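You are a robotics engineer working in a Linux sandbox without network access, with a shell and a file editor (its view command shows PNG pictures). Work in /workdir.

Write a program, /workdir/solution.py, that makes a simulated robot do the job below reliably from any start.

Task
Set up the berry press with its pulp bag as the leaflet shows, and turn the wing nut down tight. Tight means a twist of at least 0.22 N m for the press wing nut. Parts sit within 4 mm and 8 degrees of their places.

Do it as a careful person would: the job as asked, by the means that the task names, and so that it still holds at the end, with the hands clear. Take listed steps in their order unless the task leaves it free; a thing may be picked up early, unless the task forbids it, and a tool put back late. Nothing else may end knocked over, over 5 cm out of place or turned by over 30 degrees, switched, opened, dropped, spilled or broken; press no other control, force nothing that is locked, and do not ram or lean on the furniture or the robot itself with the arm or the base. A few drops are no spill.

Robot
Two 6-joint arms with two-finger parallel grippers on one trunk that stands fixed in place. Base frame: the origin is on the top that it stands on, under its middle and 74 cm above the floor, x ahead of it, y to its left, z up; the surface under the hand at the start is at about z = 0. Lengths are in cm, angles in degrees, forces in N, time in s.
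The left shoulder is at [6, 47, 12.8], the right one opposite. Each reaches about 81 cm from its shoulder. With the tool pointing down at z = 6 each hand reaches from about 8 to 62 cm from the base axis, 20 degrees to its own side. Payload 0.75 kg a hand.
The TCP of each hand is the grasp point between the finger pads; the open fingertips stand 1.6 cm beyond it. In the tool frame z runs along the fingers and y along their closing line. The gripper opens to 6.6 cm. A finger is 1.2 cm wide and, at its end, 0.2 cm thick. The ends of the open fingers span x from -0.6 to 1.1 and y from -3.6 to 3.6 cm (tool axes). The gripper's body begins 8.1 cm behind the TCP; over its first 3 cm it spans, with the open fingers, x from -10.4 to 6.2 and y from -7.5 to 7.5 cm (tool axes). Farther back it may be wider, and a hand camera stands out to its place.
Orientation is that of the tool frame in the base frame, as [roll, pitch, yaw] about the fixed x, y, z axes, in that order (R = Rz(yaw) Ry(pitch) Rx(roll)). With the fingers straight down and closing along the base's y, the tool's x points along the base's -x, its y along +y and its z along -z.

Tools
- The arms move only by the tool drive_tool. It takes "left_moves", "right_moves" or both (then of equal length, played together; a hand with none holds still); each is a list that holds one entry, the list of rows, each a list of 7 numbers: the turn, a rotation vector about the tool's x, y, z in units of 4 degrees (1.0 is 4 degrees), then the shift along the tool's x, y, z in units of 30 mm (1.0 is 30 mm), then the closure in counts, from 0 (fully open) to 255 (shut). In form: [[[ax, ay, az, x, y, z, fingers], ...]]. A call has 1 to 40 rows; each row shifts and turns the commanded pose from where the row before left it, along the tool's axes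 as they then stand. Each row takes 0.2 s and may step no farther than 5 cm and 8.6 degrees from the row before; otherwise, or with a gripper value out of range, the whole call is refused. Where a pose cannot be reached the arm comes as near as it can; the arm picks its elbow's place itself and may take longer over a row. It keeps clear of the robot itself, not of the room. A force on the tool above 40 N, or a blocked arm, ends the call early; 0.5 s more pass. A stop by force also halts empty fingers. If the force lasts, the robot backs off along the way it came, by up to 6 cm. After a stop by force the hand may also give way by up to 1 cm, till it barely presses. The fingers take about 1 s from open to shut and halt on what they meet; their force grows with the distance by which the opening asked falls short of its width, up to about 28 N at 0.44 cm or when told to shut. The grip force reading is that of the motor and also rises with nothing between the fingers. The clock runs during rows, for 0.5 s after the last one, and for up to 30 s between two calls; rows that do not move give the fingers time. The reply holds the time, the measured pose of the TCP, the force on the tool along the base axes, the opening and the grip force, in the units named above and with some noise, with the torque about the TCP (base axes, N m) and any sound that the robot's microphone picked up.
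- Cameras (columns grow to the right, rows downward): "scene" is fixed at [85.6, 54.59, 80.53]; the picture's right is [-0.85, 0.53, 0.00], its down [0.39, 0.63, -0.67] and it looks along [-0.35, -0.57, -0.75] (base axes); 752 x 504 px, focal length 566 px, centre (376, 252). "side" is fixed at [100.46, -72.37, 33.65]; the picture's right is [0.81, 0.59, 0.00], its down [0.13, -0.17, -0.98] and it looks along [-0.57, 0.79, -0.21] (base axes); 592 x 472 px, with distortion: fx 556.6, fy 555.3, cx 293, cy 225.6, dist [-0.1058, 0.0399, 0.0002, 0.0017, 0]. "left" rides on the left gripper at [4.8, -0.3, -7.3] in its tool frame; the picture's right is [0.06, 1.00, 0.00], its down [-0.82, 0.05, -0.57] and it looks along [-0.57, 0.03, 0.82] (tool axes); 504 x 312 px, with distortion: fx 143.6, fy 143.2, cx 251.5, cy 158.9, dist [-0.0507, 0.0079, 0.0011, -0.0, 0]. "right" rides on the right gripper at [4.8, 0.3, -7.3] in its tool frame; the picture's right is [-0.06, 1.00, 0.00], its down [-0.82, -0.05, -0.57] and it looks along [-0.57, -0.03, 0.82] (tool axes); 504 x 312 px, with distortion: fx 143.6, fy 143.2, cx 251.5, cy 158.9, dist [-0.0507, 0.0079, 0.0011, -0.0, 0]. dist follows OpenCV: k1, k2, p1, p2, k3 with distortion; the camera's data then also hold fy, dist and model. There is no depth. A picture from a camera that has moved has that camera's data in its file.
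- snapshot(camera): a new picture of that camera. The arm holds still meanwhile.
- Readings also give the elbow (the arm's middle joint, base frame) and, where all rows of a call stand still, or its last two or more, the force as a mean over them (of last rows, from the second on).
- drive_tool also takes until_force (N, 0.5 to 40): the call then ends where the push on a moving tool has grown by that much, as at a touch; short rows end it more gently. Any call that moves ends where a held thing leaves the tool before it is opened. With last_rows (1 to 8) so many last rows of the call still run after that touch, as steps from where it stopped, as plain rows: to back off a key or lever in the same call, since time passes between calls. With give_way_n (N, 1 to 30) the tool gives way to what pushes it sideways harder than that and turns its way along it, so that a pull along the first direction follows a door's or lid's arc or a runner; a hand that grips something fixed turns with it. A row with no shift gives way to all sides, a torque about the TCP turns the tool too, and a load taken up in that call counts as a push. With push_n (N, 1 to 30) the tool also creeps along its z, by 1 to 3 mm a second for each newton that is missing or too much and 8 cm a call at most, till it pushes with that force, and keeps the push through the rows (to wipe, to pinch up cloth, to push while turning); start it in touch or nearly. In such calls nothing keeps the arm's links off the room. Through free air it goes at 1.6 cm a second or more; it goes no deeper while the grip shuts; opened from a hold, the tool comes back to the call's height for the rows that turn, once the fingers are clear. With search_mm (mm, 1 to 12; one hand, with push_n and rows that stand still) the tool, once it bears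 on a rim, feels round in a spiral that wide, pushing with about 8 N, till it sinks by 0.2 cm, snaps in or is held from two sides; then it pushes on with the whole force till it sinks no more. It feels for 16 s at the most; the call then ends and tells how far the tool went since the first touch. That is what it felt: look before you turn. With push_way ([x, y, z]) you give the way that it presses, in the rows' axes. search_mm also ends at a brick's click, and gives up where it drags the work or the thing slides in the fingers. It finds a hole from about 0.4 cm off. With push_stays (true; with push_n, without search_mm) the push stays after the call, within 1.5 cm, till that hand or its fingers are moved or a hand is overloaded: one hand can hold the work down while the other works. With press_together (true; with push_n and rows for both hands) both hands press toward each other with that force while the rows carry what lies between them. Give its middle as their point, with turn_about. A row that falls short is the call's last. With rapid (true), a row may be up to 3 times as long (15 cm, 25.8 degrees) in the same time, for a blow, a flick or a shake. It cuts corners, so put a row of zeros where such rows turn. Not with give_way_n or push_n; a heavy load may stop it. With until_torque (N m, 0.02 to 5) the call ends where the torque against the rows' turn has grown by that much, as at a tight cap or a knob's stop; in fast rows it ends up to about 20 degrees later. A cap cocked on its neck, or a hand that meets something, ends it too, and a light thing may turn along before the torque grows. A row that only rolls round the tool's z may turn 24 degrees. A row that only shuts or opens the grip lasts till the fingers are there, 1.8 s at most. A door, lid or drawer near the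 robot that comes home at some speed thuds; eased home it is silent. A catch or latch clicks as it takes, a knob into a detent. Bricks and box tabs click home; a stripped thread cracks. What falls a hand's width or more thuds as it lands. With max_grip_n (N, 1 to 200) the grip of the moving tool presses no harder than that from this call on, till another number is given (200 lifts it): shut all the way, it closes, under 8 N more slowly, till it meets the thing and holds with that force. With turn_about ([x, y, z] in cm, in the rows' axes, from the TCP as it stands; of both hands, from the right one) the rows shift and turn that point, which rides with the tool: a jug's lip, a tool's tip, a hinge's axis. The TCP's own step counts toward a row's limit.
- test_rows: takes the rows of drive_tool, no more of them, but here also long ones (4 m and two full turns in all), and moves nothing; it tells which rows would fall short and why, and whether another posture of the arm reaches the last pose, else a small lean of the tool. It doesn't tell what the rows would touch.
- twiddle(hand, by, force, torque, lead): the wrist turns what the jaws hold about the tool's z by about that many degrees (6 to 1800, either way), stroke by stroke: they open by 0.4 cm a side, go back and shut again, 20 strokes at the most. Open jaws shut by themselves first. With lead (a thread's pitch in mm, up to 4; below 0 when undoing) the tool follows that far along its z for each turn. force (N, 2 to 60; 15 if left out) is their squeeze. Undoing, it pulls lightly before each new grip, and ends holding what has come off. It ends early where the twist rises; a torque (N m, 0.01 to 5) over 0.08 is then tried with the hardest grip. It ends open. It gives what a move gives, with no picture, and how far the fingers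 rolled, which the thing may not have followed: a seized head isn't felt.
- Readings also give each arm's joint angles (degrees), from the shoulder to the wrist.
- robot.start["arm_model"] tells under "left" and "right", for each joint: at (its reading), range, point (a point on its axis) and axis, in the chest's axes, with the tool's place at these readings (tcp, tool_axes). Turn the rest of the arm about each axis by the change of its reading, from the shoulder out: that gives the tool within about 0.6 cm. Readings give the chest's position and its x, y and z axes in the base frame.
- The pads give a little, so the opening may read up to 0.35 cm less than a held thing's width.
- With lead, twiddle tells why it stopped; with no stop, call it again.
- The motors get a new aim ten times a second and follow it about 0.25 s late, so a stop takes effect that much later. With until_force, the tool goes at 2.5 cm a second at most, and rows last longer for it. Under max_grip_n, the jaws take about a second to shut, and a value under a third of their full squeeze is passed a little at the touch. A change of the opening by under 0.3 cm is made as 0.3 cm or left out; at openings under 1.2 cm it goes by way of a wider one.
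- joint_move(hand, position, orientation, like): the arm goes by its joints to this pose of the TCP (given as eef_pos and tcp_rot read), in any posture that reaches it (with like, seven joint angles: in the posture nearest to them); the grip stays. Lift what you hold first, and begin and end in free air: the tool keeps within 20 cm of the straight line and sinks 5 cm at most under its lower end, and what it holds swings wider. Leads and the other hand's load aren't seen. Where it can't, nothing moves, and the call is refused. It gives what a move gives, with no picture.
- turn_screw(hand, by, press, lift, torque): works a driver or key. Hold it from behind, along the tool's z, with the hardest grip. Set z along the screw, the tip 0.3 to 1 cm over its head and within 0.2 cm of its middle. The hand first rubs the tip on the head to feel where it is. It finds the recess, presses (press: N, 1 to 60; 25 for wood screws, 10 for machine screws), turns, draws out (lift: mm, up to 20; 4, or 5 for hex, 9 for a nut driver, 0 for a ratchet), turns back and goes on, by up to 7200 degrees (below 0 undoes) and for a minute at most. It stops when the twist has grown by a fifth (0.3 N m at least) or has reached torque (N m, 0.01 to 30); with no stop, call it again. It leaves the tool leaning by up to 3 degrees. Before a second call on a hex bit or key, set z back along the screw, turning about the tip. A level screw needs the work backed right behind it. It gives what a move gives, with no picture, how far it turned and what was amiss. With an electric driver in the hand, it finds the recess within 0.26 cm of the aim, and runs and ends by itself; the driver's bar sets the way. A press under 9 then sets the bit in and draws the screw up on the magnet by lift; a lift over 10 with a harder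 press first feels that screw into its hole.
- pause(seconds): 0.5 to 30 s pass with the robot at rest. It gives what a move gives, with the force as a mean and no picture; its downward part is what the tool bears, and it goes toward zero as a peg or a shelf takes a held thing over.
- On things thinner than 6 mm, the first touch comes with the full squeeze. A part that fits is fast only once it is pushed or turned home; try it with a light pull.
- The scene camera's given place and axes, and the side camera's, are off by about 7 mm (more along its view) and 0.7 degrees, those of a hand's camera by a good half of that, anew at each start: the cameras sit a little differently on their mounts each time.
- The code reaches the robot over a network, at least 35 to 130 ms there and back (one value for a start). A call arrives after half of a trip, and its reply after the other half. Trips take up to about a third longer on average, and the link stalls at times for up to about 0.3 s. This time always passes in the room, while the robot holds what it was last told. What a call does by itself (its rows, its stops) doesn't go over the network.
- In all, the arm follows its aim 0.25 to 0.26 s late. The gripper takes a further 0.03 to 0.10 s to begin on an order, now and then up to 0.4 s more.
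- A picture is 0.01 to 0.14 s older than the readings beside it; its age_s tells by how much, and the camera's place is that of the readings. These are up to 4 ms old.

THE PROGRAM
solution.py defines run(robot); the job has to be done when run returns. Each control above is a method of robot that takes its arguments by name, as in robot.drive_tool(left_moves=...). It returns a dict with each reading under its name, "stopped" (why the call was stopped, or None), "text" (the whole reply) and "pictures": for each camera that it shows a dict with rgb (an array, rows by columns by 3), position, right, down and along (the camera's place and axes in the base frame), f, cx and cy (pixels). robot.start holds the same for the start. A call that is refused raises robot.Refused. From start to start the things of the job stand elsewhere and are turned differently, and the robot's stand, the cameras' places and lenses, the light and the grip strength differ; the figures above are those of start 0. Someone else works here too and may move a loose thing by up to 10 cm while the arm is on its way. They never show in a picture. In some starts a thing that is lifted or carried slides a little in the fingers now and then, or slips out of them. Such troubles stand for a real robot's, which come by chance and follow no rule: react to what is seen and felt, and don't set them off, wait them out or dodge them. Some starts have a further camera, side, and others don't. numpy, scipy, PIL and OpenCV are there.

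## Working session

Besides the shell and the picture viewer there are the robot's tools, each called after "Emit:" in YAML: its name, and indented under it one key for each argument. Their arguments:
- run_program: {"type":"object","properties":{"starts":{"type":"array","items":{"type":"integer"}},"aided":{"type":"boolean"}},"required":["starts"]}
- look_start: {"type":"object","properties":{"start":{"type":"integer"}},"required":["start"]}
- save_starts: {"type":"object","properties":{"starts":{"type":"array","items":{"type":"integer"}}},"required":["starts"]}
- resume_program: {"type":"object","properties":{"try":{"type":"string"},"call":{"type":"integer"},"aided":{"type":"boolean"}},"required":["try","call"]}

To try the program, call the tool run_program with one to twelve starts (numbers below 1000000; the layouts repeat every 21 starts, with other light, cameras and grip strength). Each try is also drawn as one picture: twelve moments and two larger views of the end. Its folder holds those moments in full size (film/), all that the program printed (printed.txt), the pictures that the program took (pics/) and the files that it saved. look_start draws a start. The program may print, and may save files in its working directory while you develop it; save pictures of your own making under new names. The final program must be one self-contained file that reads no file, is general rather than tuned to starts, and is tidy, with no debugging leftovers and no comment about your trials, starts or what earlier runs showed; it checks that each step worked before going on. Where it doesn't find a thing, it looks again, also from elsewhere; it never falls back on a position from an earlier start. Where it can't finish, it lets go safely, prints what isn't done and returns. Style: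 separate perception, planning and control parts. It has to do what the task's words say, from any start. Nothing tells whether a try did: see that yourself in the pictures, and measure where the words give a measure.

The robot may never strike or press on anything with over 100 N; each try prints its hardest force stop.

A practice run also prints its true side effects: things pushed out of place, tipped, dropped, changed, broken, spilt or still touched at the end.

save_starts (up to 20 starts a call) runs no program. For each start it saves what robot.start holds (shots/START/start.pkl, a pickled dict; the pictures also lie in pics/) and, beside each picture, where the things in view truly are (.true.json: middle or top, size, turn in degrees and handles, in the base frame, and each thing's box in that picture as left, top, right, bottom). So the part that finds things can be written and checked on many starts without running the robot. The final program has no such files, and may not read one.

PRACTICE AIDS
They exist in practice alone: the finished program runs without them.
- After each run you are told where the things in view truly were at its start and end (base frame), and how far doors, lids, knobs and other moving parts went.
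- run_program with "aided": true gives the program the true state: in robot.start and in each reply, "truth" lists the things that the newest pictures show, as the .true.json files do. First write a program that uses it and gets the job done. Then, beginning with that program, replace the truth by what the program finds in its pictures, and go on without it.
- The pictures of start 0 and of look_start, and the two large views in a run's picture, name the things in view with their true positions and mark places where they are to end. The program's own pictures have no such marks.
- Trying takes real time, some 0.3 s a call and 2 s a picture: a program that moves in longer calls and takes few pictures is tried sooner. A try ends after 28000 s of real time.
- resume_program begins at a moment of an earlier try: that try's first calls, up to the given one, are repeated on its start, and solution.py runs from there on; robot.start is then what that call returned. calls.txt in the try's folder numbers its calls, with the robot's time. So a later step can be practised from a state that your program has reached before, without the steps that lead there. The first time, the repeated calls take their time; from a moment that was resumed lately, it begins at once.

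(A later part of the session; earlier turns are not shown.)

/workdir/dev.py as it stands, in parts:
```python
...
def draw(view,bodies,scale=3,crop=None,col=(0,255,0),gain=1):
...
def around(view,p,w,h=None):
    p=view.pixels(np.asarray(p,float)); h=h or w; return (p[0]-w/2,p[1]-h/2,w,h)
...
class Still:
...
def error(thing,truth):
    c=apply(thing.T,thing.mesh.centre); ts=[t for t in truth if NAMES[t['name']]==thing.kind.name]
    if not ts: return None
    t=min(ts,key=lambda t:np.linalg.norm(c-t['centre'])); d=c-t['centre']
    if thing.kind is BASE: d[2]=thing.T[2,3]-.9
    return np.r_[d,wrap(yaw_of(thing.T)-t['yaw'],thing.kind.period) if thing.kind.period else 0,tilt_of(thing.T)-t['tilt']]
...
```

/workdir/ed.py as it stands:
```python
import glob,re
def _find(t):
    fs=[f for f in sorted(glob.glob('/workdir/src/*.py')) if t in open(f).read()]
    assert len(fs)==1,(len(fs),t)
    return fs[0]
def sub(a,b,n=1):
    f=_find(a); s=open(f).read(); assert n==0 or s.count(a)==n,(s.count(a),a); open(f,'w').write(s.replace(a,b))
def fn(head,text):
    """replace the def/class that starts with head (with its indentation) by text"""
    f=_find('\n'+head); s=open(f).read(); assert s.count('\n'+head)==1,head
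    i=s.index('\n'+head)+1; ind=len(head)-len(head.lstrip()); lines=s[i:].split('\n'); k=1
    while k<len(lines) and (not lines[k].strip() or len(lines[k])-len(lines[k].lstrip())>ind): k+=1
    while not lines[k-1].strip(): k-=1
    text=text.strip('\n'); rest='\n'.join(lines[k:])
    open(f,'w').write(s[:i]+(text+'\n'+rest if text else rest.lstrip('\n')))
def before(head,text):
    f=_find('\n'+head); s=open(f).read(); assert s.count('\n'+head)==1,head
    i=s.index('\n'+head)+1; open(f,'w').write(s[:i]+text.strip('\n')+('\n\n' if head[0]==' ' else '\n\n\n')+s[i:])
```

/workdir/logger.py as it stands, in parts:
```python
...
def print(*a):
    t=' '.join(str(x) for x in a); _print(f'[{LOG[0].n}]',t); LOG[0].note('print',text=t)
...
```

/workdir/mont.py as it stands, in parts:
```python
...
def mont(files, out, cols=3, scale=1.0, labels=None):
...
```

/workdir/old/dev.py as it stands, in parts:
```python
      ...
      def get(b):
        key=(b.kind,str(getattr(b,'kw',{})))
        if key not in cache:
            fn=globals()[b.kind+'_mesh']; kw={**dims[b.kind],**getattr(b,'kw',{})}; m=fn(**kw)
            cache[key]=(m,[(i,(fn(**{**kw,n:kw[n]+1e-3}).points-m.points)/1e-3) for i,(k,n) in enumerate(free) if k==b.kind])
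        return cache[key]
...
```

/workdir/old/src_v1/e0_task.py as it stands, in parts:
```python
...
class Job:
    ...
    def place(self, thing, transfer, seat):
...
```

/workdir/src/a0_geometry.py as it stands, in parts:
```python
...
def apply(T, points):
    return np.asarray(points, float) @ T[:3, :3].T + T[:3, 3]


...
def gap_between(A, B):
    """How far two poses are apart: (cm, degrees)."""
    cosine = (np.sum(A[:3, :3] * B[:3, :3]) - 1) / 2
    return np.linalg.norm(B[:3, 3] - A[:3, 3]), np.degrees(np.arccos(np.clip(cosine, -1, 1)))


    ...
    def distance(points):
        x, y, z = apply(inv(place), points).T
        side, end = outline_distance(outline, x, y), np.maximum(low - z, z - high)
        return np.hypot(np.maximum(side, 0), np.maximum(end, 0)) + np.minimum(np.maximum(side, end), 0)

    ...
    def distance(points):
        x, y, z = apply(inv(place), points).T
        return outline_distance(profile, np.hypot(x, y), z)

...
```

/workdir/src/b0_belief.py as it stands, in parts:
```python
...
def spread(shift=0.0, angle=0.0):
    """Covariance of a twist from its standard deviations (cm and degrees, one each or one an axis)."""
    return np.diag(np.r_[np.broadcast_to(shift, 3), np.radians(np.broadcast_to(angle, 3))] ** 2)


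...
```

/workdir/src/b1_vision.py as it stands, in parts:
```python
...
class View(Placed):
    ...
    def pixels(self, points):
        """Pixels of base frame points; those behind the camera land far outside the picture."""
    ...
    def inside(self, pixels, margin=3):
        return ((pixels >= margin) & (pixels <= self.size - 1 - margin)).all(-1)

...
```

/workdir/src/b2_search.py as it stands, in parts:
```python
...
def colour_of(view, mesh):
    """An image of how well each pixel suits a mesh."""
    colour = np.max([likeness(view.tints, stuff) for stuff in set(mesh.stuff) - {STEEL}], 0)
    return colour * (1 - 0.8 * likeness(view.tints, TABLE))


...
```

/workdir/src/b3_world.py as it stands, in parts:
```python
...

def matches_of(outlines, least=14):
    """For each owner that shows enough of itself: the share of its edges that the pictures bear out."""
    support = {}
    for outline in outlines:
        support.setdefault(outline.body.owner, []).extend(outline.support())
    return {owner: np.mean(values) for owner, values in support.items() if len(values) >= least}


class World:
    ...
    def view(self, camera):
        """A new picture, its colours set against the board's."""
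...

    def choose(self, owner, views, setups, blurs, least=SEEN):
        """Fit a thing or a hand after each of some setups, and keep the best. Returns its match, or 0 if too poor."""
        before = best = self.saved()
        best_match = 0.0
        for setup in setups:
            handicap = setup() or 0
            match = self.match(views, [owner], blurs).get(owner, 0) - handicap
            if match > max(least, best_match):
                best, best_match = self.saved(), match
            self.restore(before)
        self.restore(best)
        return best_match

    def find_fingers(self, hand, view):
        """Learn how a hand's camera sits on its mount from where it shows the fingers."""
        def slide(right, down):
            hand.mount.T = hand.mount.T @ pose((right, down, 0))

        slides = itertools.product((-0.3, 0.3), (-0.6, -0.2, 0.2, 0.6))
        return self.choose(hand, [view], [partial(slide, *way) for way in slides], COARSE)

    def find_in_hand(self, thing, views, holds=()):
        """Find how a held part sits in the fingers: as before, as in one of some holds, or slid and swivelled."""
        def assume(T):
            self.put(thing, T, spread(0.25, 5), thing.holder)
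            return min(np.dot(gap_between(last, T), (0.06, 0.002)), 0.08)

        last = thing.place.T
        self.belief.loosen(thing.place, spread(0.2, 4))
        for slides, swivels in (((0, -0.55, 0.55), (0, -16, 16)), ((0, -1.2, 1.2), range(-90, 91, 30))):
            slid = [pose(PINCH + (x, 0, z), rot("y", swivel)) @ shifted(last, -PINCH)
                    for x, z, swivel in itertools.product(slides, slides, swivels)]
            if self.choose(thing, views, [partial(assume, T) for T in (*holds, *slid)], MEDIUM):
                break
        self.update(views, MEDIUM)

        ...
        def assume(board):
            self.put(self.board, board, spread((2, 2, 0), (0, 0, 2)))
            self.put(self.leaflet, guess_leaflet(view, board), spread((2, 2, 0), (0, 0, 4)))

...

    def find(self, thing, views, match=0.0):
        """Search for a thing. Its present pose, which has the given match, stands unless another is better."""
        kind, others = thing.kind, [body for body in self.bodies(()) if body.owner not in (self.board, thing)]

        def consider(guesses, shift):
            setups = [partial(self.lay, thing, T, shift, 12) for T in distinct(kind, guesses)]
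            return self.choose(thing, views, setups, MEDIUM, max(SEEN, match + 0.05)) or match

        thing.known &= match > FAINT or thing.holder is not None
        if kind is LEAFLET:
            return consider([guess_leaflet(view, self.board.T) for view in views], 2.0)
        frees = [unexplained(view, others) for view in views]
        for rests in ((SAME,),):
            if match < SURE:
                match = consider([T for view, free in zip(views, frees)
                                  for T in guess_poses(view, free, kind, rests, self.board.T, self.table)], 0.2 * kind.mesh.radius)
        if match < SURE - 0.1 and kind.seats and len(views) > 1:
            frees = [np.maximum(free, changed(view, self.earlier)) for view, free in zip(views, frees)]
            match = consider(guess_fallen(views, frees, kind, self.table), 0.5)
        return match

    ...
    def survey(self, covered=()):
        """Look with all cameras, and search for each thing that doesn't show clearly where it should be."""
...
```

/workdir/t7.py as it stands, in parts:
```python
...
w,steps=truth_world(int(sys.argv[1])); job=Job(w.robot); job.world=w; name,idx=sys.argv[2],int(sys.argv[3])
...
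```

```bash
cd /workdir && export OMP_NUM_THREADS=1 OPENBLAS_NUM_THREADS=1; cat t6.py t7.py; cat > t3.py <<'EOF'
from dev import *
ims=[];lab=[]
om=World.match; og=guess_fallen
def match(w,views,traced,blurs):
    t=traced[0]; hit=len(traced)==1 and isinstance(t,Thing) and t.kind.name==sys.argv[2] and len(views)>1
    if hit: e0=np.round(error(t,r.truth),1)
    m=om(w,views,traced,blurs)
    if hit and m.get(t,0)>.25: print(round(m.get(t,0),2),e0,np.round(error(t,r.truth),1))
    return m
def guess_fallen(views,frees,kind,table):
    if kind.name==sys.argv[2]:
        u=[u for u in r.truth if kind.name in u['name']][0]; print('fallen',u['centre'],u['tilt'])
        for v,f in zip(views,frees):
            if not v.inside(v.pixels(np.array(u['centre']))): continue
            c=around(v,u['centre'],70); ims.append(draw(v,[],5,c)); rgb=v.rgb; v.rgb=np.dstack([colour_of(v,kind.mesh)*f*255]*2+[f*100]); ims.append(draw(v,[],5,c)); v.rgb=rgb
    t0=time.time(); G=og(views,frees,kind,table); print(kind.name,len(G),time.time()-t0,[np.round(T[:3,3]) for T in G[:3]]); return G
World.match=match
for n in eval(sys.argv[1]):
    r=Still(n); w=World(r)
    for s,h in w.hands.items(): w.find_fingers(h,w.view(s))
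    w.survey()
mont(ims[:18],'tmp/a.png',4,1.0)
EOF
python t3.py "[7]" nut
```

```text
from dev import *
def ln(T): return f'{(180-tilt_of(T))*(1 if T[2,0]<.01 else -1):.0f}'
def desc(tr):
    s=f'{tr.thing.kind.name[:3]} {tr.cost:.1f}{tr.hand.side[0]} {ln(tr.target@tr.grip.tool)}'+(f' skew {tr.skew}' if tr.skew else '')
    if tr.sequel: return s+' AIR > '+desc(tr.sequel)
    return s+('' if tr.support.kind is BASE else f' park {np.round(goal_of(tr)[:2,3]).astype(int)}')+' | '
if __name__=='__main__':
  for n in eval(sys.argv[1]):
    w=truth_world(n)[0]; job=Job(w.robot); job.world=w; job.arms=dict.fromkeys(w.hands.values()); s=''; t0=time.time()
    for kind in STEPS:
        for k in range(5):
            loose=[t for t in job.undone() if t.kind is kind]
            if not loose: break
            try: tr=job.plan(loose)
            except Setback: s+=f'{kind.name} NONE | '; loose[0].place.T=w.base.T@job.free_seats(kind)[0]; continue
            if tr.cost>3.3 or len(sys.argv)>2: s+=desc(tr)
            tr=tr.sequel or tr
            tr.thing.place.T=goal_of(tr)@inv(poise(kind) if tr.support is w.base else SAME)
    print(n,f'{time.time()-t0:.0f}s',s,flush=True)
"""t7.py layout kind index place(0 source,1.. seat): why no grip"""
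from dev import *
w,steps=truth_world(int(sys.argv[1])); job=Job(w.robot); job.world=w; name,idx=sys.argv[2],int(sys.argv[3])
print('base',w.base.T[:3,3],round(yaw_of(w.base.T)),'leaflet',w.leaflet.T[:3,3])
done=False
for kind in STEPS:
    for i,t in enumerate(w.all(kind)):
        if kind.name==name and i==idx: done=True; break
        t.place.T=w.base.T@kind.seats[i]
    if done: break
P=TransferPlanner(w,t,job.free_seats(kind)); print(t.T[:3,3],round(yaw_of(t.T)),round(tilt_of(t.T)))
names=[x.kind.name for x in w.things if x not in(t,w.board)]+['arm']*5
for place in eval(sys.argv[4]):
    out=[]
    for r,(room,grip) in enumerate(P.rows):
        for tw_ in np.flatnonzero(P.costs[r,place]<np.inf):
            T=P.poses[place,tw_]@skewed(grip.tool,P.skews[tw_]); res=[]
            for tag,(TT,wd) in zip(('at','b1','b2','l1','l2'),[(backed_off(T,s*BACK_OFF),grip.width+.6) for s in(0,.3,1)]+[(shifted(T,s*P.rises[place]*UP),grip.width) for s in(.5,1)]):
                g,h,s=room.probe(TT,wd); k=(g/s).argmin(); pts=hand_cloud(round(wd,1))[0]
                who=names[np.argmin([m.distance(apply(X@TT,pts[k:k+1]))[0]-mg for m,X,mg in room.obstacles])] if k<len(pts) else '?'
                res.append(((g/s).min(),tag,np.round(pts[k],1) if k<len(pts) else 'forearm',who))
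                if (h<2.5*s-.3).any(): k=(h-2.5*s).argmin(); res.append((-.01,tag,np.round(pts[k],1) if k<len(pts) else 'forearm',f'table {h[k]:.2f}'))
            b=min(res,key=lambda x:x[0]); out.append((b[0],f'{room.hand.side[0]} pinch {np.round(apply(grip.tool,PINCH),1)} lean {(180-tilt_of(T))*(1 if T[2,0]<.01 else -1):.0f}/{heading(T[:3,2]):.0f} skew {P.skews[tw_]} strain {P.costs[r,place,tw_]:.1f} safety {b[0]:.2f} {b[1:]}'))
    if len(sys.argv)>6: out=[o for o in out if o[1][0]==sys.argv[6]]
    print('place',place,len(out))
    for o in sorted(out,key=lambda o:-o[0])[:int(sys.argv[5]) if len(sys.argv)>5 else 4]: print('  ',o[1])
0.33 [ -1.   -0.7   0.2 -13.  -86. ] [ -0.6  -0.6   0.2 -22.  -89. ]
0.3 [ -0.9  -0.3   0.7  -4.4 -62. ] [ -0.3  -0.5   0.1  -5.2 -61.9]
0.28 [  0.4   0.8   0.1  11.1 -90. ] [  0.2   0.4   0.1  21.1 -90. ]
0.29 [ -0.5  -1.3   0.7  59.8 -70. ] [ -0.4  -0.3   0.2  45.5 -67.6]
0.25 [ -0.5   0.    0.2  71.1 -86. ] [ -0.4  -0.6  -0.   56.5 -78.9]
0.35 [ -0.7  -0.5   0.3  34.9 -80. ] [ -0.5  -0.2  -0.3  19.5 -74. ]
0.25 [-16.8 -30.5   1.   11.1 -90. ] [-15.8 -32.    1.    5.1 -90. ]
0.37 [-15.7 -29.4   1.   -0.9 -90. ] [-14.7 -31.4   1.   -5.6 -90. ]
0.27 [-17.6 -31.9   1.   23.1 -90. ] [-16.4 -32.8   1.   13.3 -90. ]
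0.35 [-16.9 -32.3   1.  -24.9 -90. ] [-15.5 -32.4   1.  -10.3 -90. ]Traceback (most recent call last):
  File "/workdir/t3.py", line 22, in <module>
    mont(ims[:18],'tmp/a.png',4,1.0)
    ~~~~^^^^^^^^^^^^^^^^^^^^^^^^^^^^
  File "/workdir/mont.py", line 5, in mont
    h=max(i.shape[0] for i in ims); w=max(i.shape[1] for i in ims)
ValueError: max() iterable argument is empty
```

View /workdir/tmp/a.png

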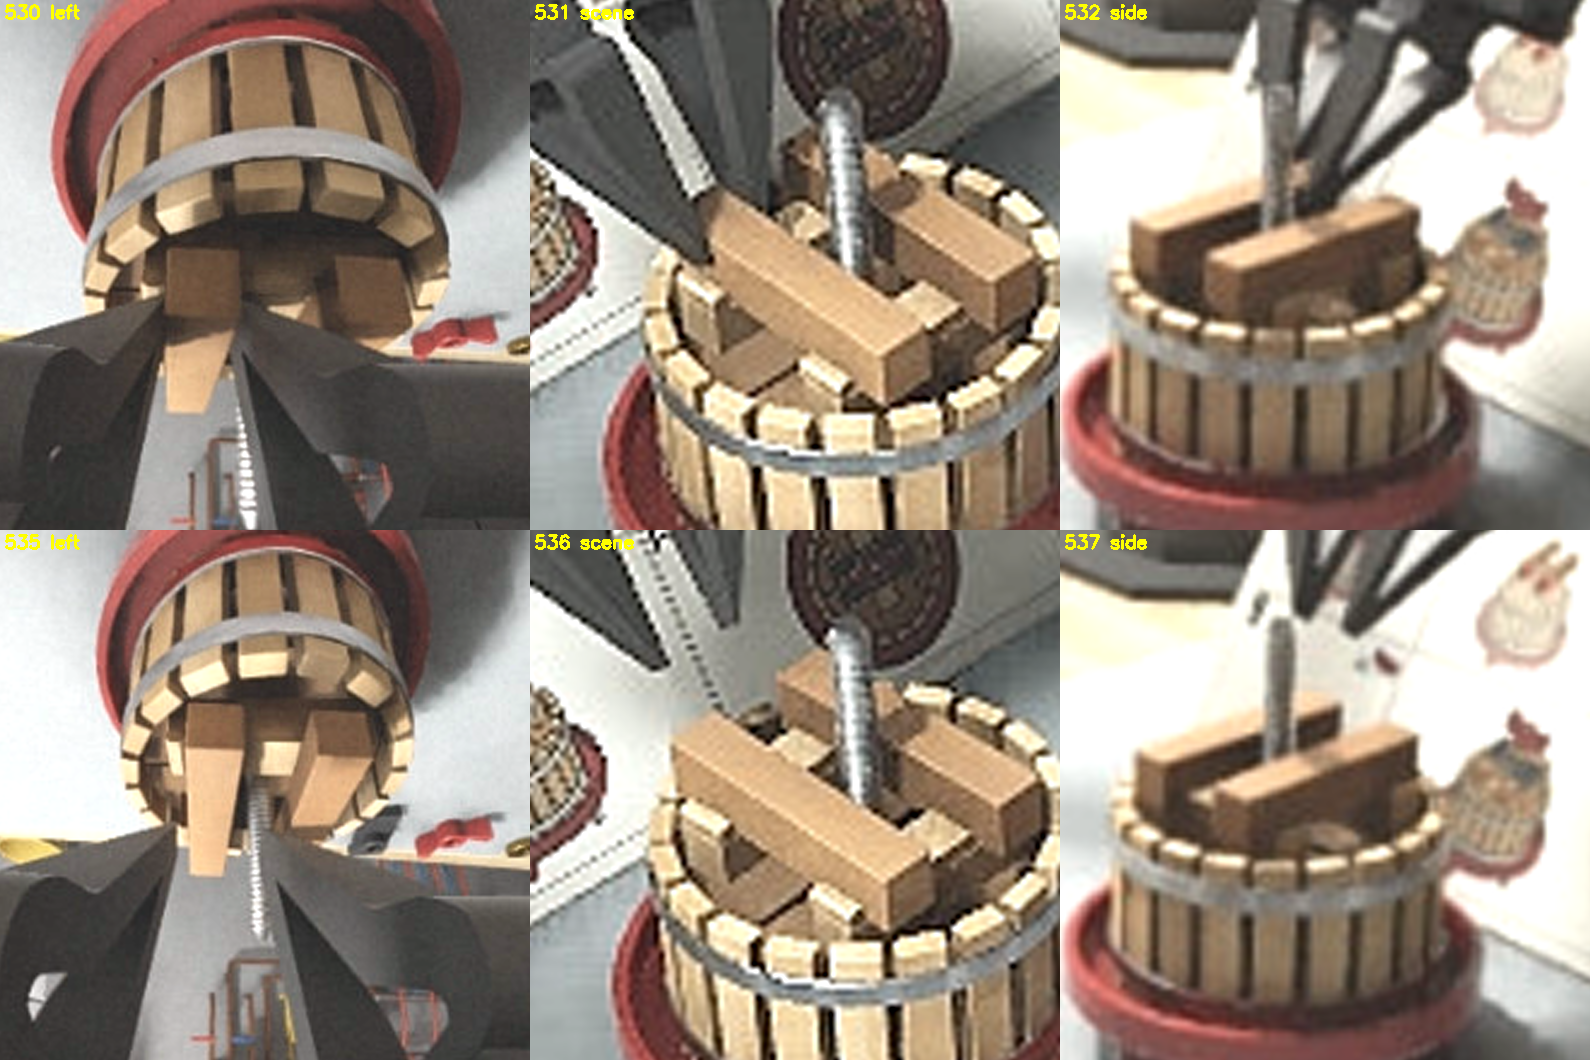

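```bash
cd /workdir && export OMP_NUM_THREADS=1 OPENBLAS_NUM_THREADS=1; cat > tmp/e.py <<'EOF'
import sys; sys.path.insert(0,'/workdir')
from ed import *
sub("def choose(self, owner, views, setups, blurs, least=SEEN):","def choose(self, owner, views, setups, blurs, least=SEEN, doubt=float):")
sub('''            handicap = setup() or 0
            match = self.match(views, [owner], blurs).get(owner, 0) - handicap
''','''            setup()
            match = self.match(views, [owner], blurs).get(owner, 0) - doubt()
''')
sub('''        def assume(T):
            self.put(thing, T, spread(0.25, 5), thing.holder)
            return min(np.dot(gap_between(last, T), (0.06, 0.002)), 0.08)
''','''        def doubt():
            return min(np.dot(gap_between(last, thing.place.T), (0.06, 0.002)), 0.08)
''')
sub('''            if self.choose(thing, views, [partial(assume, T) for T in (*holds, *slid)], MEDIUM):''','''            setups = [partial(self.put, thing, T, spread(0.25, 5), thing.holder) for T in (*holds, *slid)]
            if self.choose(thing, views, setups, MEDIUM, SEEN, doubt):''')
sub("MEDIUM, max(SEEN, match + 0.05)) or match","MEDIUM, max(SEEN, match + 0.05), partial(self.unrest, thing)) or match")
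before("    def find(self, thing",'''
    def unrest(self, thing):
        """Doubt about a thing's pose, where it floats or reaches well into other things."""
        points = np.vstack([apply(thing.T, thing.mesh.skin) + rise * UP for rise in (0, 0.3, 0.6)])
        gaps = np.min([other.mesh.distance(apply(inv(other.T), points)) for other in self.things
                       if other.known and thing not in (other, other.holder)] + [points[:, 2]], 0).reshape(3, -1)
        return 0.2 * max(gaps.min() - 0.5, 0) + 3 * (gaps < -0.1).mean(1).min()
''')
sub("def matches_of(outlines, least=14):","def matches_of(outlines, least=25):")
EOF
python tmp/e.py; sed -i 's/^World.match=match/World.match=match; import dev; dev.guess_fallen=guess_fallen/; s/m.get(t,0)>.25/m.get(t,0)>.38/' t3.py; python t3.py "[7]" nut
sed -i 's/job.free_seats(kind)\[0\]/job.free_seats(loose[0])[0]/; s/tr.thing.place.T=goal_of(tr)@inv(poise(kind) if tr.support is w.base else SAME)/w.lay(tr.thing,goal_of(tr)@inv(poise(kind) if tr.support is w.base else SAME),0,0)/; s/loose\[0\].place.T=w.base.T@job.free_seats(loose\[0\])\[0\]/w.put(loose[0],job.free_seats(loose[0])[0],spread(),w.base)/' t6.py; sed -i 's/job.free_seats(kind)/job.free_seats(t)/; s/t.place.T=w.base.T@kind.seats\[i\]/w.put(t,kind.seats[i],spread(),w.base)/' t7.py; python t7.py 1 grate 0 "[0,1]"
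```

```text
bag 28 1.9626638889312744 [array([ 52., -36.,   1.]), array([ 51., -37.,   1.]), array([ 50., -36.,   3.])]
drum 30 2.488036870956421 [array([ 39., -22.,   5.]), array([ 38., -23.,   3.]), array([ 39., -22.,   5.])]
0.39 [-13.3 -28.4   1.  -60.8 -90. ] [-13.  -30.9   1.  -58.3 -90. ]
fallen [53.5, 34.0, 1.3] 90
nut 30 3.1902897357940674 [array([38., 59., 13.]), array([40., 57., 14.]), array([39., 58., 11.])]
0.61 [ -0.9   0.4   0.4   5.9 -12.1] [-1.   0.2 -0.  -0.3 -0.9]
base [51.   1.3  0.9] 97 leaflet [29.22 -1.4   0.9 ]
[ 62.5 -12.2   0.9] 100 0
place 0 174
   r pinch [0.  0.  1.6] lean 27/64 skew 0 strain 1.0 safety 2.54 ('at', array([ 6.2,  1.2, -8.6]), 'drum')
   r pinch [0.  0.  1.6] lean 27/64 skew 0 strain 1.0 safety 2.54 ('at', array([ 6.2,  1.2, -8.6]), 'drum')
   r pinch [0.  0.  1.6] lean 36/76 skew 0 strain 0.7 safety 1.94 ('at', array([ 2.3,  5.6, -8.1]), 'drum')
   r pinch [0.  0.  1.6] lean 36/76 skew 0 strain 0.7 safety 1.94 ('at', array([ 2.3,  5.6, -8.1]), 'drum')
place 1 264
   l pinch [0.  0.  1.6] lean 54/-95 skew 0 strain 0.3 safety 3.57 ('l1', 'forearm', '?')
   l pinch [0.  0.  1.6] lean 54/-95 skew 0 strain 0.3 safety 3.57 ('l1', 'forearm', '?')
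   l pinch [0.  0.  1.6] lean 63/-95 skew 0 strain 0.3 safety 2.30 ('at', array([ 2.8,  4.2, -4.8]), 'base')
   l pinch [0.  0.  1.6] lean 63/-83 skew 0 strain 0.3 safety 2.30 ('at', array([ 2.8,  4.2, -4.8]), 'base')
```

```bash
cd /workdir && ls && wc -l src/* && cat build.py && cat src/a0_geometry.py src/a1_kit.py
```

```text
build.py
ck.py
cl.py
dev.py
ed.py
el.py
ex10.py
ex11.py
exlib.py
jq.py
logger.py
mont.py
mt.py
mv.py
old
pics
raw.py
runs
shots
show.py
sl.py
solution.py
src
start0
t1.py
t2.py
t3.py
t4.py
t5.py
t6.py
t7.py
t8.py
tl.py
tmp
tq.py
tr.py
xlib.py
   280 src/a0_geometry.py
   138 src/a1_kit.py
    69 src/b0_belief.py
   228 src/b1_vision.py
   197 src/b2_search.py
   289 src/b3_world.py
   407 src/c0_planning.py
   155 src/d0_control.py
   319 src/e0_task.py
  2082 total
import sys,glob
s=''.join(open(f).read() for f in sorted(glob.glob('src/*.py')))
if 'final' not in sys.argv:
    for f in sys.argv[1:]: s+='\n\n'+open(f).read()
    s+=open('logger.py').read()
compile(s,'solution.py','exec'); open('solution.py','w').write(s)
"""Assemble the berry press and tighten its wing nut.

Geometry    poses, the shapes of the kit, the arms' kinematics
Perception  one Kalman filter for arms, cameras and parts, fed by edges in the pictures
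Planning    grips and routes that are in reach and keep clear of everything
Control     servoing of the soft joints, and the guarded moves built on it
Task        the leaflet's steps, each one checked and repeated where needed
"""
import itertools
from collections import Counter, namedtuple
from contextlib import suppress
from dataclasses import dataclass
from functools import lru_cache, partial, reduce

import cv2
import numpy as np
from scipy.spatial import cKDTree
from scipy.spatial.transform import Rotation

# =============================================================================
# Geometry: poses are 4 x 4 matrices, lengths are cm
# =============================================================================

UP = np.array([0.0, 0.0, 1.0])
DOWN = np.diag([-1.0, 1.0, -1.0])
SAME = np.eye(4)


def rot(axis, degrees):
    c, s = np.cos(np.radians(degrees)), np.sin(np.radians(degrees))
    if axis == "x":
        return np.array([[1, 0, 0], [0, c, -s], [0, s, c]])
    if axis == "y":
        return np.array([[c, 0, s], [0, 1, 0], [-s, 0, c]])
    return np.array([[c, -s, 0], [s, c, 0], [0, 0, 1]])


def pose(position=(0, 0, 0), axes=SAME[:3, :3]):
    T = np.eye(4)
    T[:3, :3], T[:3, 3] = axes, position
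    return T


def turn(axis, degrees):
    return pose(axes=rot(axis, degrees))


def flat_pose(x, y, z, yaw=0.0):
    return pose((x, y, z), rot("z", yaw))


def inv(T):
    return pose(-T[:3, :3].T @ T[:3, 3], T[:3, :3].T)


def apply(T, points):
    return np.asarray(points, float) @ T[:3, :3].T + T[:3, 3]


def shifted(T, shift):
    return pose(T[:3, 3] + shift, T[:3, :3])


def exp_rot(vector):
    return cv2.Rodrigues(np.asarray(vector, float))[0]


def log_rot(axes):
    return Rotation.from_matrix(axes).as_rotvec()


def moved(T, twist):
    """T shifted by twist[:3] and turned about its own origin by twist[3:] (outer axes, rad)."""
    return pose(T[:3, 3] + twist[:3], exp_rot(twist[3:]) @ T[:3, :3])


def twist_between(A, B):
    """The twist that takes pose A to pose B."""
    return np.r_[B[:3, 3] - A[:3, 3], log_rot(B[:3, :3] @ A[:3, :3].T)]


def gap_between(A, B):
    """How far two poses are apart: (cm, degrees)."""
    cosine = (np.sum(A[:3, :3] * B[:3, :3]) - 1) / 2
    return np.linalg.norm(B[:3, 3] - A[:3, 3]), np.degrees(np.arccos(np.clip(cosine, -1, 1)))


def line_between(A, B, step, angle=4.0):
    """Poses on the straight way from A (left out) to B."""
    twist, n = twist_between(A, B), int(np.max(np.divide(gap_between(A, B), (step, angle)))) + 1
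    return [moved(A, twist * k / n) for k in range(1, n + 1)]


def swung(T, centre, degrees):
    """T turned about the upright axis through a point."""
    return pose(centre, rot("z", degrees)) @ shifted(T, -np.asarray(centre))


def unit(vectors):
    vectors = np.asarray(vectors, float)
    return vectors / (np.linalg.norm(vectors, axis=-1, keepdims=True) + 1e-12)


def heading(vector):
    return np.degrees(np.arctan2(vector[1], vector[0]))


def yaw_of(T):
    return heading(T[:3, 0])


def tilt_of(T):
    return np.degrees(np.arccos(np.clip(T[2, 2], -1, 1)))


def wrap(degrees, period=360.0):
    return (degrees + period / 2) % period - period / 2


def lean_axes(towards, lean):
    """Tool axes with the fingers leaning by `lean` from straight down towards a heading."""
    return rot("z", towards) @ rot("y", -lean) @ DOWN


def triangulate(outline):
    """Ear clipping of a simple anticlockwise polygon."""
    def bend(a, b, c):
        return (b[0] - a[0]) * (c[1] - a[1]) - (b[1] - a[1]) * (c[0] - a[0])

    def is_ear(ear):
        a, b, c = (outline[i] for i in ear)
        return bend(a, b, c) > 1e-9 and not any(
            min(bend(a, b, outline[i]), bend(b, c, outline[i]), bend(c, a, outline[i])) > -1e-9
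            for i in left if i not in ear)

    left, triangles = list(range(len(outline))), []
    while len(left) > 2:
        triangles.append(next(filter(is_ear, ((left[k - 2], left[k - 1], left[k]) for k in range(len(left))))))
        left.remove(triangles[-1][1])
    return triangles


def outline_distance(outline, u, v):
    """Signed distance of flat points from a polygon."""
    corners = np.asarray(outline, float)
    su, sv = (np.roll(corners, -1, 0) - corners).T
    du, dv = u[:, None] - corners[:, 0], v[:, None] - corners[:, 1]
    along = np.clip((du * su + dv * sv) / (su * su + sv * sv), 0, 1)
    crossings = (((dv < 0) != (dv < sv)) & ((su * dv > sv * du) == (sv > 0))).sum(1)
    return np.sqrt(((du - along * su) ** 2 + (dv - along * sv) ** 2).min(1)) * (1 - 2 * (crossings % 2))


Solid = namedtuple("Solid", "points faces stuff distance")


def prism(outline, low, high, stuff, place=SAME):
    """An anticlockwise outline in xy, raised from z = low to z = high."""
    def distance(points):
        x, y, z = apply(inv(place), points).T
        side, end = outline_distance(outline, x, y), np.maximum(low - z, z - high)
        return np.hypot(np.maximum(side, 0), np.maximum(end, 0)) + np.minimum(np.maximum(side, end), 0)

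    n, caps = len(outline), triangulate(outline)
    faces = [t[::-1] for t in caps] + [tuple(i + n for i in t) for t in caps]
    for i in range(n):
        j = (i + 1) % n
        faces += [(i, j, j + n), (i, j + n, i + n)]
    return Solid(apply(place, [(x, y, z) for z in (low, high) for x, y in outline]), np.array(faces), stuff, distance)


def box(x0, x1, y0, y1, z0, z1, stuff, place=SAME):
    return prism([(x0, y0), (x1, y0), (x1, y1), (x0, y1)], z0, z1, stuff, place)


def upright_prism(outline, y0, y1, stuff):
    """An anticlockwise outline in xz, reaching from y = y0 to y = y1."""
    return prism(outline, -y1, -y0, stuff, turn("x", 90))


def turned(profile, stuff, sides=24, place=SAME):
    """A solid of revolution about z from a closed anticlockwise (radius, z) profile."""
    def distance(points):
        x, y, z = apply(inv(place), points).T
        return outline_distance(profile, np.hypot(x, y), z)

    angles = np.arange(sides) * 2 * np.pi / sides
    grow = 1 + (np.pi / sides) ** 2 / 3
    corners = [(grow * r * np.cos(a), grow * r * np.sin(a), z) for r, z in profile for a in angles]
    faces = []
    for i, k in itertools.product(range(len(profile)), range(sides)):
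        j = (i + 1) % len(profile)
        a, b, c, d = (row * sides + (col % sides if profile[row][0] else 0)
                      for row, col in ((i, k), (i, k + 1), (j, k + 1), (j, k)))
        faces += [t for t in ((a, b, c), (a, c, d)) if len(set(t)) == 3]
    return Solid(apply(place, corners), np.array(faces), stuff, distance)


def tube(inner, outer, low, high, stuff, sides=24, place=SAME):
    return turned([(inner, low), (outer, low), (outer, high), (inner, high)], stuff, sides, place)


class Mesh:
    """Solids as triangles, with the edges that a picture can show and points spread over the skin."""

    def __init__(self, *solids, smooth=False):
        self.solids = solids
        starts = np.cumsum([0] + [len(s.points) for s in solids])
        self.points = np.vstack([s.points for s in solids])
        self.faces = np.vstack([s.faces + k for s, k in zip(solids, starts)])
        self.stuff = np.concatenate([[s.stuff] * len(s.faces) for s in solids])
        a, b, c = self.points[self.faces].transpose(1, 0, 2)
        spans = np.cross(b - a, c - a)
        self.normals = unit(spans)
        self.offsets = (self.normals * a).sum(1)
        face_of = {(t[k - 1], t[k]): i for i, t in enumerate(self.faces.tolist()) for k in range(3)}
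        edges = np.array([(i, j, f, face_of[j, i]) for (i, j), f in face_of.items() if i < j and (j, i) in face_of])
        bend = (self.normals[edges[:, 2]] * self.normals[edges[:, 3]]).sum(1)
        self.edges = edges[bend < 0.9999]
        self.sharp = bend[bend < 0.9999] < (-1 if smooth else 0.78)
        self.centre = (self.points.min(0) + self.points.max(0)) / 2
        self.half = self.points.max(0) - self.centre
        self.radius = np.linalg.norm(self.points - self.centre, axis=1).max()
        area = np.cumsum(np.linalg.norm(spans, axis=1))
        self.skin_faces = np.searchsorted(area, (np.arange(300) + 0.5) / 300 * area[-1])
        shares = np.random.default_rng(0).dirichlet([1, 1, 1], 300)
        self.skin = (self.points[self.faces[self.skin_faces]] * shares[:, :, None]).sum(1)

    def distance(self, points):
        """Signed distance of points in the mesh's axes; a lower bound for those over 2.5 cm away."""
        result = np.linalg.norm(np.maximum(np.abs(points - self.centre) - self.half, 0), axis=1)
        near = result < 2.5
        if near.any():
            result[near] = np.min([solid.distance(points[near]) for solid in self.solids], 0)
        return result


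class Linkage:
    """An arm's kinematics. Joints in degrees: waist, shoulder, elbow, forearm roll, wrist, hand roll."""

    UPPER, FOREARM, HAND = np.array([6.0, 0.0, 30.0]), 30.0, 20.0
    TOOL = pose((HAND, 0, 0), rot("y", 90))
    LOW = np.array([-170, -70, 20, -168, 12, -168])
    HIGH = np.array([170, 66, 165, 168, 122, 168])

    def __init__(self, shoulder):
        self.shoulder = np.asarray(shoulder, float)

    def links(self, q):
        return [pose(self.shoulder, rot("z", q[0])), turn("y", q[1]), pose(self.UPPER, rot("y", q[2] - 90)),
                pose((self.FOREARM, 0, 0), rot("x", q[3])), turn("y", q[4]), turn("x", q[5]) @ self.TOOL]

    def forward(self, q):
        return reduce(np.matmul, self.links(q))

    def inverse(self, T):
        """Joints for a tool pose or an array of them; beyond reach the arm comes out stretched."""
        x, y, z = np.moveaxis(T[..., :3, 3] - self.HAND * T[..., :3, 2] - self.shoulder, -1, 0)
        upper, crank = np.linalg.norm(self.UPPER), np.arctan2(self.UPPER[0], self.UPPER[2])
        cosine = (x * x + y * y + z * z - upper ** 2 - self.FOREARM ** 2) / (2 * upper * self.FOREARM)
        bend, waist = np.arccos(np.clip(cosine, -1, 1)), np.arctan2(y, x)
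        rise = np.arctan2(z, np.hypot(x, y)) + np.arctan2(np.sin(bend), upper / self.FOREARM + np.cos(bend))
        cw, sw, cp, sp = np.cos(waist), np.sin(waist), np.cos(bend - rise), np.sin(bend - rise)
        forearm = np.stack([cw * cp, sw * cp, -sp, -sw, cw, 0 * cw, cw * sp, sw * sp, cp], -1)
        M = forearm.reshape(x.shape + (3, 3)) @ T[..., :3, :3] @ self.TOOL[:3, :3].T
        return np.degrees(np.stack([waist, np.pi / 2 - crank - rise, bend + crank,
                                    np.arctan2(M[..., 1, 0], -M[..., 2, 0]), np.arccos(np.clip(M[..., 0, 0], -1, 1)),
                                    np.arctan2(M[..., 0, 1], M[..., 0, 2])], -1))

    def jacobian(self, q):
        """The tool's twist for one degree at each joint."""
        return np.column_stack([twist_between(self.forward(q), self.forward(q + step)) for step in np.eye(6)])

    def allows(self, q, margin=0.0):
        return ((q >= self.LOW + margin) & (q <= self.HIGH - margin)).all(-1)

    def strain(self, q):
        """A cost for postures: it grows towards the joints' ends and is infinite close to them."""
        room = np.minimum(q - self.LOW, self.HIGH - q)
        cost = (np.maximum(1 - room / [20, 20, 35, 80, 25, 40], 0) ** 2).sum(-1) + np.abs(q[..., 3]) / 400
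        return np.where((room > [2, 3, 8, 6, 3, 6]).all(-1), cost, np.inf)


# =============================================================================
# Geometry: the shapes of the kit and of the hands
# =============================================================================

RED, PINK, WHITE, BLACK, BRASS, BROWN, PINE, STEEL, MAT, PAPER, TABLE = range(11)

BOARD_TOP = 0.9
PAN_FLOOR, PAN_RADIUS, ROD_TOP, ROD_RADIUS = 2.8, 7.88, 16.8, 0.56
THREAD_TOP, NUT_HOME, PITCH = 16.0, 14.9, 0.175
WIDEST, PINCH = 6.6, np.array([0.2, 0.0, 1.15])


def base_mesh():
    rim = [(PAN_RADIUS, 2.35), (PAN_RADIUS, 4.0), (7.43, 4.0), (7.43, PAN_FLOOR)]
    pan = turned([(0, 2.35), *rim, (0, PAN_FLOOR)], RED, 48)
    feet = [box(5.8, 7.4, -0.8, 0.8, 0, 2.35, RED, turn("z", yaw)) for yaw in (30, 150, 270)]
    drain = tube(0, 0.24, 0.7, PAN_FLOOR + 0.01, STEEL, 12, turn("z", -16) @ pose((6.75, 0, 0)))
    return Mesh(pan, *feet, drain, tube(0, ROD_RADIUS, PAN_FLOOR, 7.3, RED, 16),
                tube(0, ROD_RADIUS, 7.3, ROD_TOP, STEEL, 16))


def grate_mesh():
    return Mesh(turned([(0.66, 0), (5.25, 0), (5.25, 0.53), (1.2, 0.53), (1.2, 2.55), (0.66, 2.55)], WHITE, 36))


def bag_mesh():
    upper = [(4.93, 3.3), (4.7, 3.75), (4.1, 4.0), (2.1, 4.0), (1.58, 3.75), (1.42, 3.2)]
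    return Mesh(turned(upper + [(r, 4 - z) for r, z in upper[::-1]], PINK, 28), smooth=True)


def drum_mesh():
    return Mesh(tube(5.42, 6.14, 0, 6.98, PINE, 40), *(tube(6.14, 6.24, z, z + 0.9, STEEL, 40) for z in (0.75, 5.35)))


def plate_mesh():
    def arc(radius, n):
        edge = np.arcsin(0.06 / radius)
        return [(radius * np.cos(t), radius * np.sin(t)) for t in np.linspace(edge, np.pi - edge, n)]

    half = [(3.69, 0.98), (3.69, 3.17), (3.12, 3.17), (3.12, 2.58), (1.07, 2.58), (1.07, 3.17)]
    batten = upright_prism(half + [(-x, z) for x, z in half[::-1]], 1.8, 3.39, PINE)
    return Mesh(prism(arc(5.2, 19) + arc(0.75, 7)[::-1], 0, 0.98, BROWN), batten)


def block_mesh():
    return Mesh(box(-0.88, 0.88, -4.49, 4.49, 0, 1.98, BROWN))


def yoke_mesh():
    half = [(3.2, 0.6), (3.2, 0), (3.79, 0), (3.79, 1.28)]
    return Mesh(upright_prism(half + [(-x, z) for x, z in half[::-1]], -1.79, 1.79, BLACK),
                tube(0.68, 1.28, 1.28, 2.48, BLACK))


def ring_mesh():
    return Mesh(tube(0.68, 1.58, 0, 1.0, BRASS))


def nut_mesh():
    wing = [(1.1, 0.3), (2.85, 0.3), (3.27, 0.72), (3.27, 2.55), (2.65, 2.78), (1.1, 1.85)]
    return Mesh(tube(0.65, 1.28, 0, 1.98, RED), upright_prism(wing, -0.38, 0.38, RED),
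                upright_prism([(-x, z) for x, z in wing[::-1]], -0.38, 0.38, RED))


def board_mesh():
    return Mesh(box(-34, 34, -26.5, 26.5, -BOARD_TOP, 0, PINE), box(-33.45, 33.45, -25.95, 25.95, -0.5, 0.01, MAT))


def leaflet_mesh():
    sheet = [(-9.6, 0), (-9.5, 0), (5.4, 26.55), (5.3, 26.55)]
    return Mesh(prism(sheet, -21.05, 21.05, PAPER, turn("z", 90) @ turn("x", 90)),
                box(-21.05, 21.05, -9.5, 9.6, 0, 0.1, PAPER))


@dataclass(eq=False)
class Kind:
    name: str
    mesh: Mesh
    period: int           # the turn about z after which it looks the same (0: it is round)
    seats: tuple = ()     # where the leaflet puts it, in the axes of the press's base
    tumbles: tuple = ()   # the ways it can lie on the table other than upright
    squeeze: float = 200  # the greatest grip force that it may get


SIDEWAYS = turn("x", 90)
BOARD = Kind("board", board_mesh(), 180)
LEAFLET = Kind("leaflet", leaflet_mesh(), 360)
BASE = Kind("base", base_mesh(), 0)
GRATE = Kind("grate", grate_mesh(), 0, (flat_pose(0, 0, PAN_FLOOR),))
BAG = Kind("bag", bag_mesh(), 0, (flat_pose(0, 0, 3.4),), squeeze=12)
DRUM = Kind("drum", drum_mesh(), 0, (flat_pose(0, 0, PAN_FLOOR),))
PLATE = Kind("plate", plate_mesh(), 360, (flat_pose(0, 0.06, 7.4), flat_pose(0, -0.06, 7.4, 180)))
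BLOCK = Kind("block", block_mesh(), 180, (flat_pose(-2.1, 0, 10), flat_pose(2.1, 0, 10)))
YOKE = Kind("yoke", yoke_mesh(), 180, (flat_pose(0, 0, 11.4),), (SIDEWAYS,))
RING = Kind("ring", ring_mesh(), 0, (flat_pose(0, 0, 13.9),), (SIDEWAYS,))
NUT = Kind("nut", nut_mesh(), 180, tuple(flat_pose(0, 0, THREAD_TOP, yaw) for yaw in range(0, 180, 12)),
           (SIDEWAYS, turn("y", 15) @ SIDEWAYS, turn("y", -15) @ SIDEWAYS))
STEPS = (GRATE, BAG, DRUM, PLATE, BLOCK, YOKE, RING, NUT)

def misfit(kind, T, seat):
    """How far a part at T is from a seat: on the level and in height (cm), tilted and turned (degrees)."""
    off = inv(seat) @ T
    shift = apply(off, kind.mesh.centre) - kind.mesh.centre
    spin = wrap(yaw_of(off), kind.period) if kind.period else 0.0
    return np.abs([np.hypot(*shift[:2]), shift[2], tilt_of(off), spin])


def righted(kind, T):
    """A part that is the same either way up is taken to be the right way up."""
    if kind in (BAG, DRUM, BLOCK, RING) and tilt_of(T) > 90:
        return T @ pose(2 * kind.mesh.centre * UP, rot("x", 180))
    return T


FINGER_TIP = np.array([(-0.21, -0.02, 1.6), (0.81, -0.02, 1.6), (0.81, 0.01, 1.6), (-0.21, 0.01, 1.6)])
FINGER_ROOT = np.array([(-2.79, 0.69, -5.5), (1.83, 0.7, -4.3), (1.83, 3.08, -4.3), (-2.79, 3.38, -5.5)])


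def finger_meshes(side):
    """A finger's wedge and its knuckle in the tool's axes, the tip's inner face at y = 0."""
    wedge = Solid(np.vstack([FINGER_TIP, FINGER_ROOT]), box(0, 1, 0, 1, 0, 1, BLACK).faces[:, ::-1], BLACK, None)
    knuckle = [tube(0, 1.1, 0.55, 2.7, BLACK, 12, pose((1.65, 0, -4.75), rot("x", -90))),
               box(-2.6, 1.9, 0.55, 3.0, -8.1, -4.3, BLACK)]
    return [Mesh(*(s._replace(points=s.points * [1, side, 1], faces=s.faces[:, ::side]) for s in solids), smooth=True)
            for solids in ([wedge], knuckle)]


FINGERS = {side: finger_meshes(side) for side in (1, -1)}
PAD = Mesh(box(-0.6, 0.8, 0, 0.2, 0.6, 1.6, BLACK))
PALM = Mesh(box(-3.1, 3.1, -7.5, 7.5, -10.2, -8.1, BLACK), box(-10.6, -3.8, -2.3, 2.3, -14, -9.3, BLACK),
            box(-3.8, 2.3, -2.5, 2.5, -22, -10.2, BLACK))
LENS = Mesh(box(3, 6.2, -1.2, 1.2, -9.5, -7.3, BLACK))
WRISTS = {side: Mesh(box(-10.8, 1.5, -2.5, 2.5, -1.9, 1.9, BLACK), box(-9.6, -4.8, *motor, -1.9, 1.9, BLACK))
          for side, motor in (("left", (-4.7, 0)), ("right", (0, 4.7)))}
FOREARM = Mesh(box(-2, 6.3, -4.8, 4.8, -1.9, 1.9, BLACK), box(6.3, 19.2, -2, 2, -1.1, 1.1, BLACK))
UPPER_ARM = Mesh(box(-3, 3, -3.5, 3.5, -3, 33, BLACK))
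```

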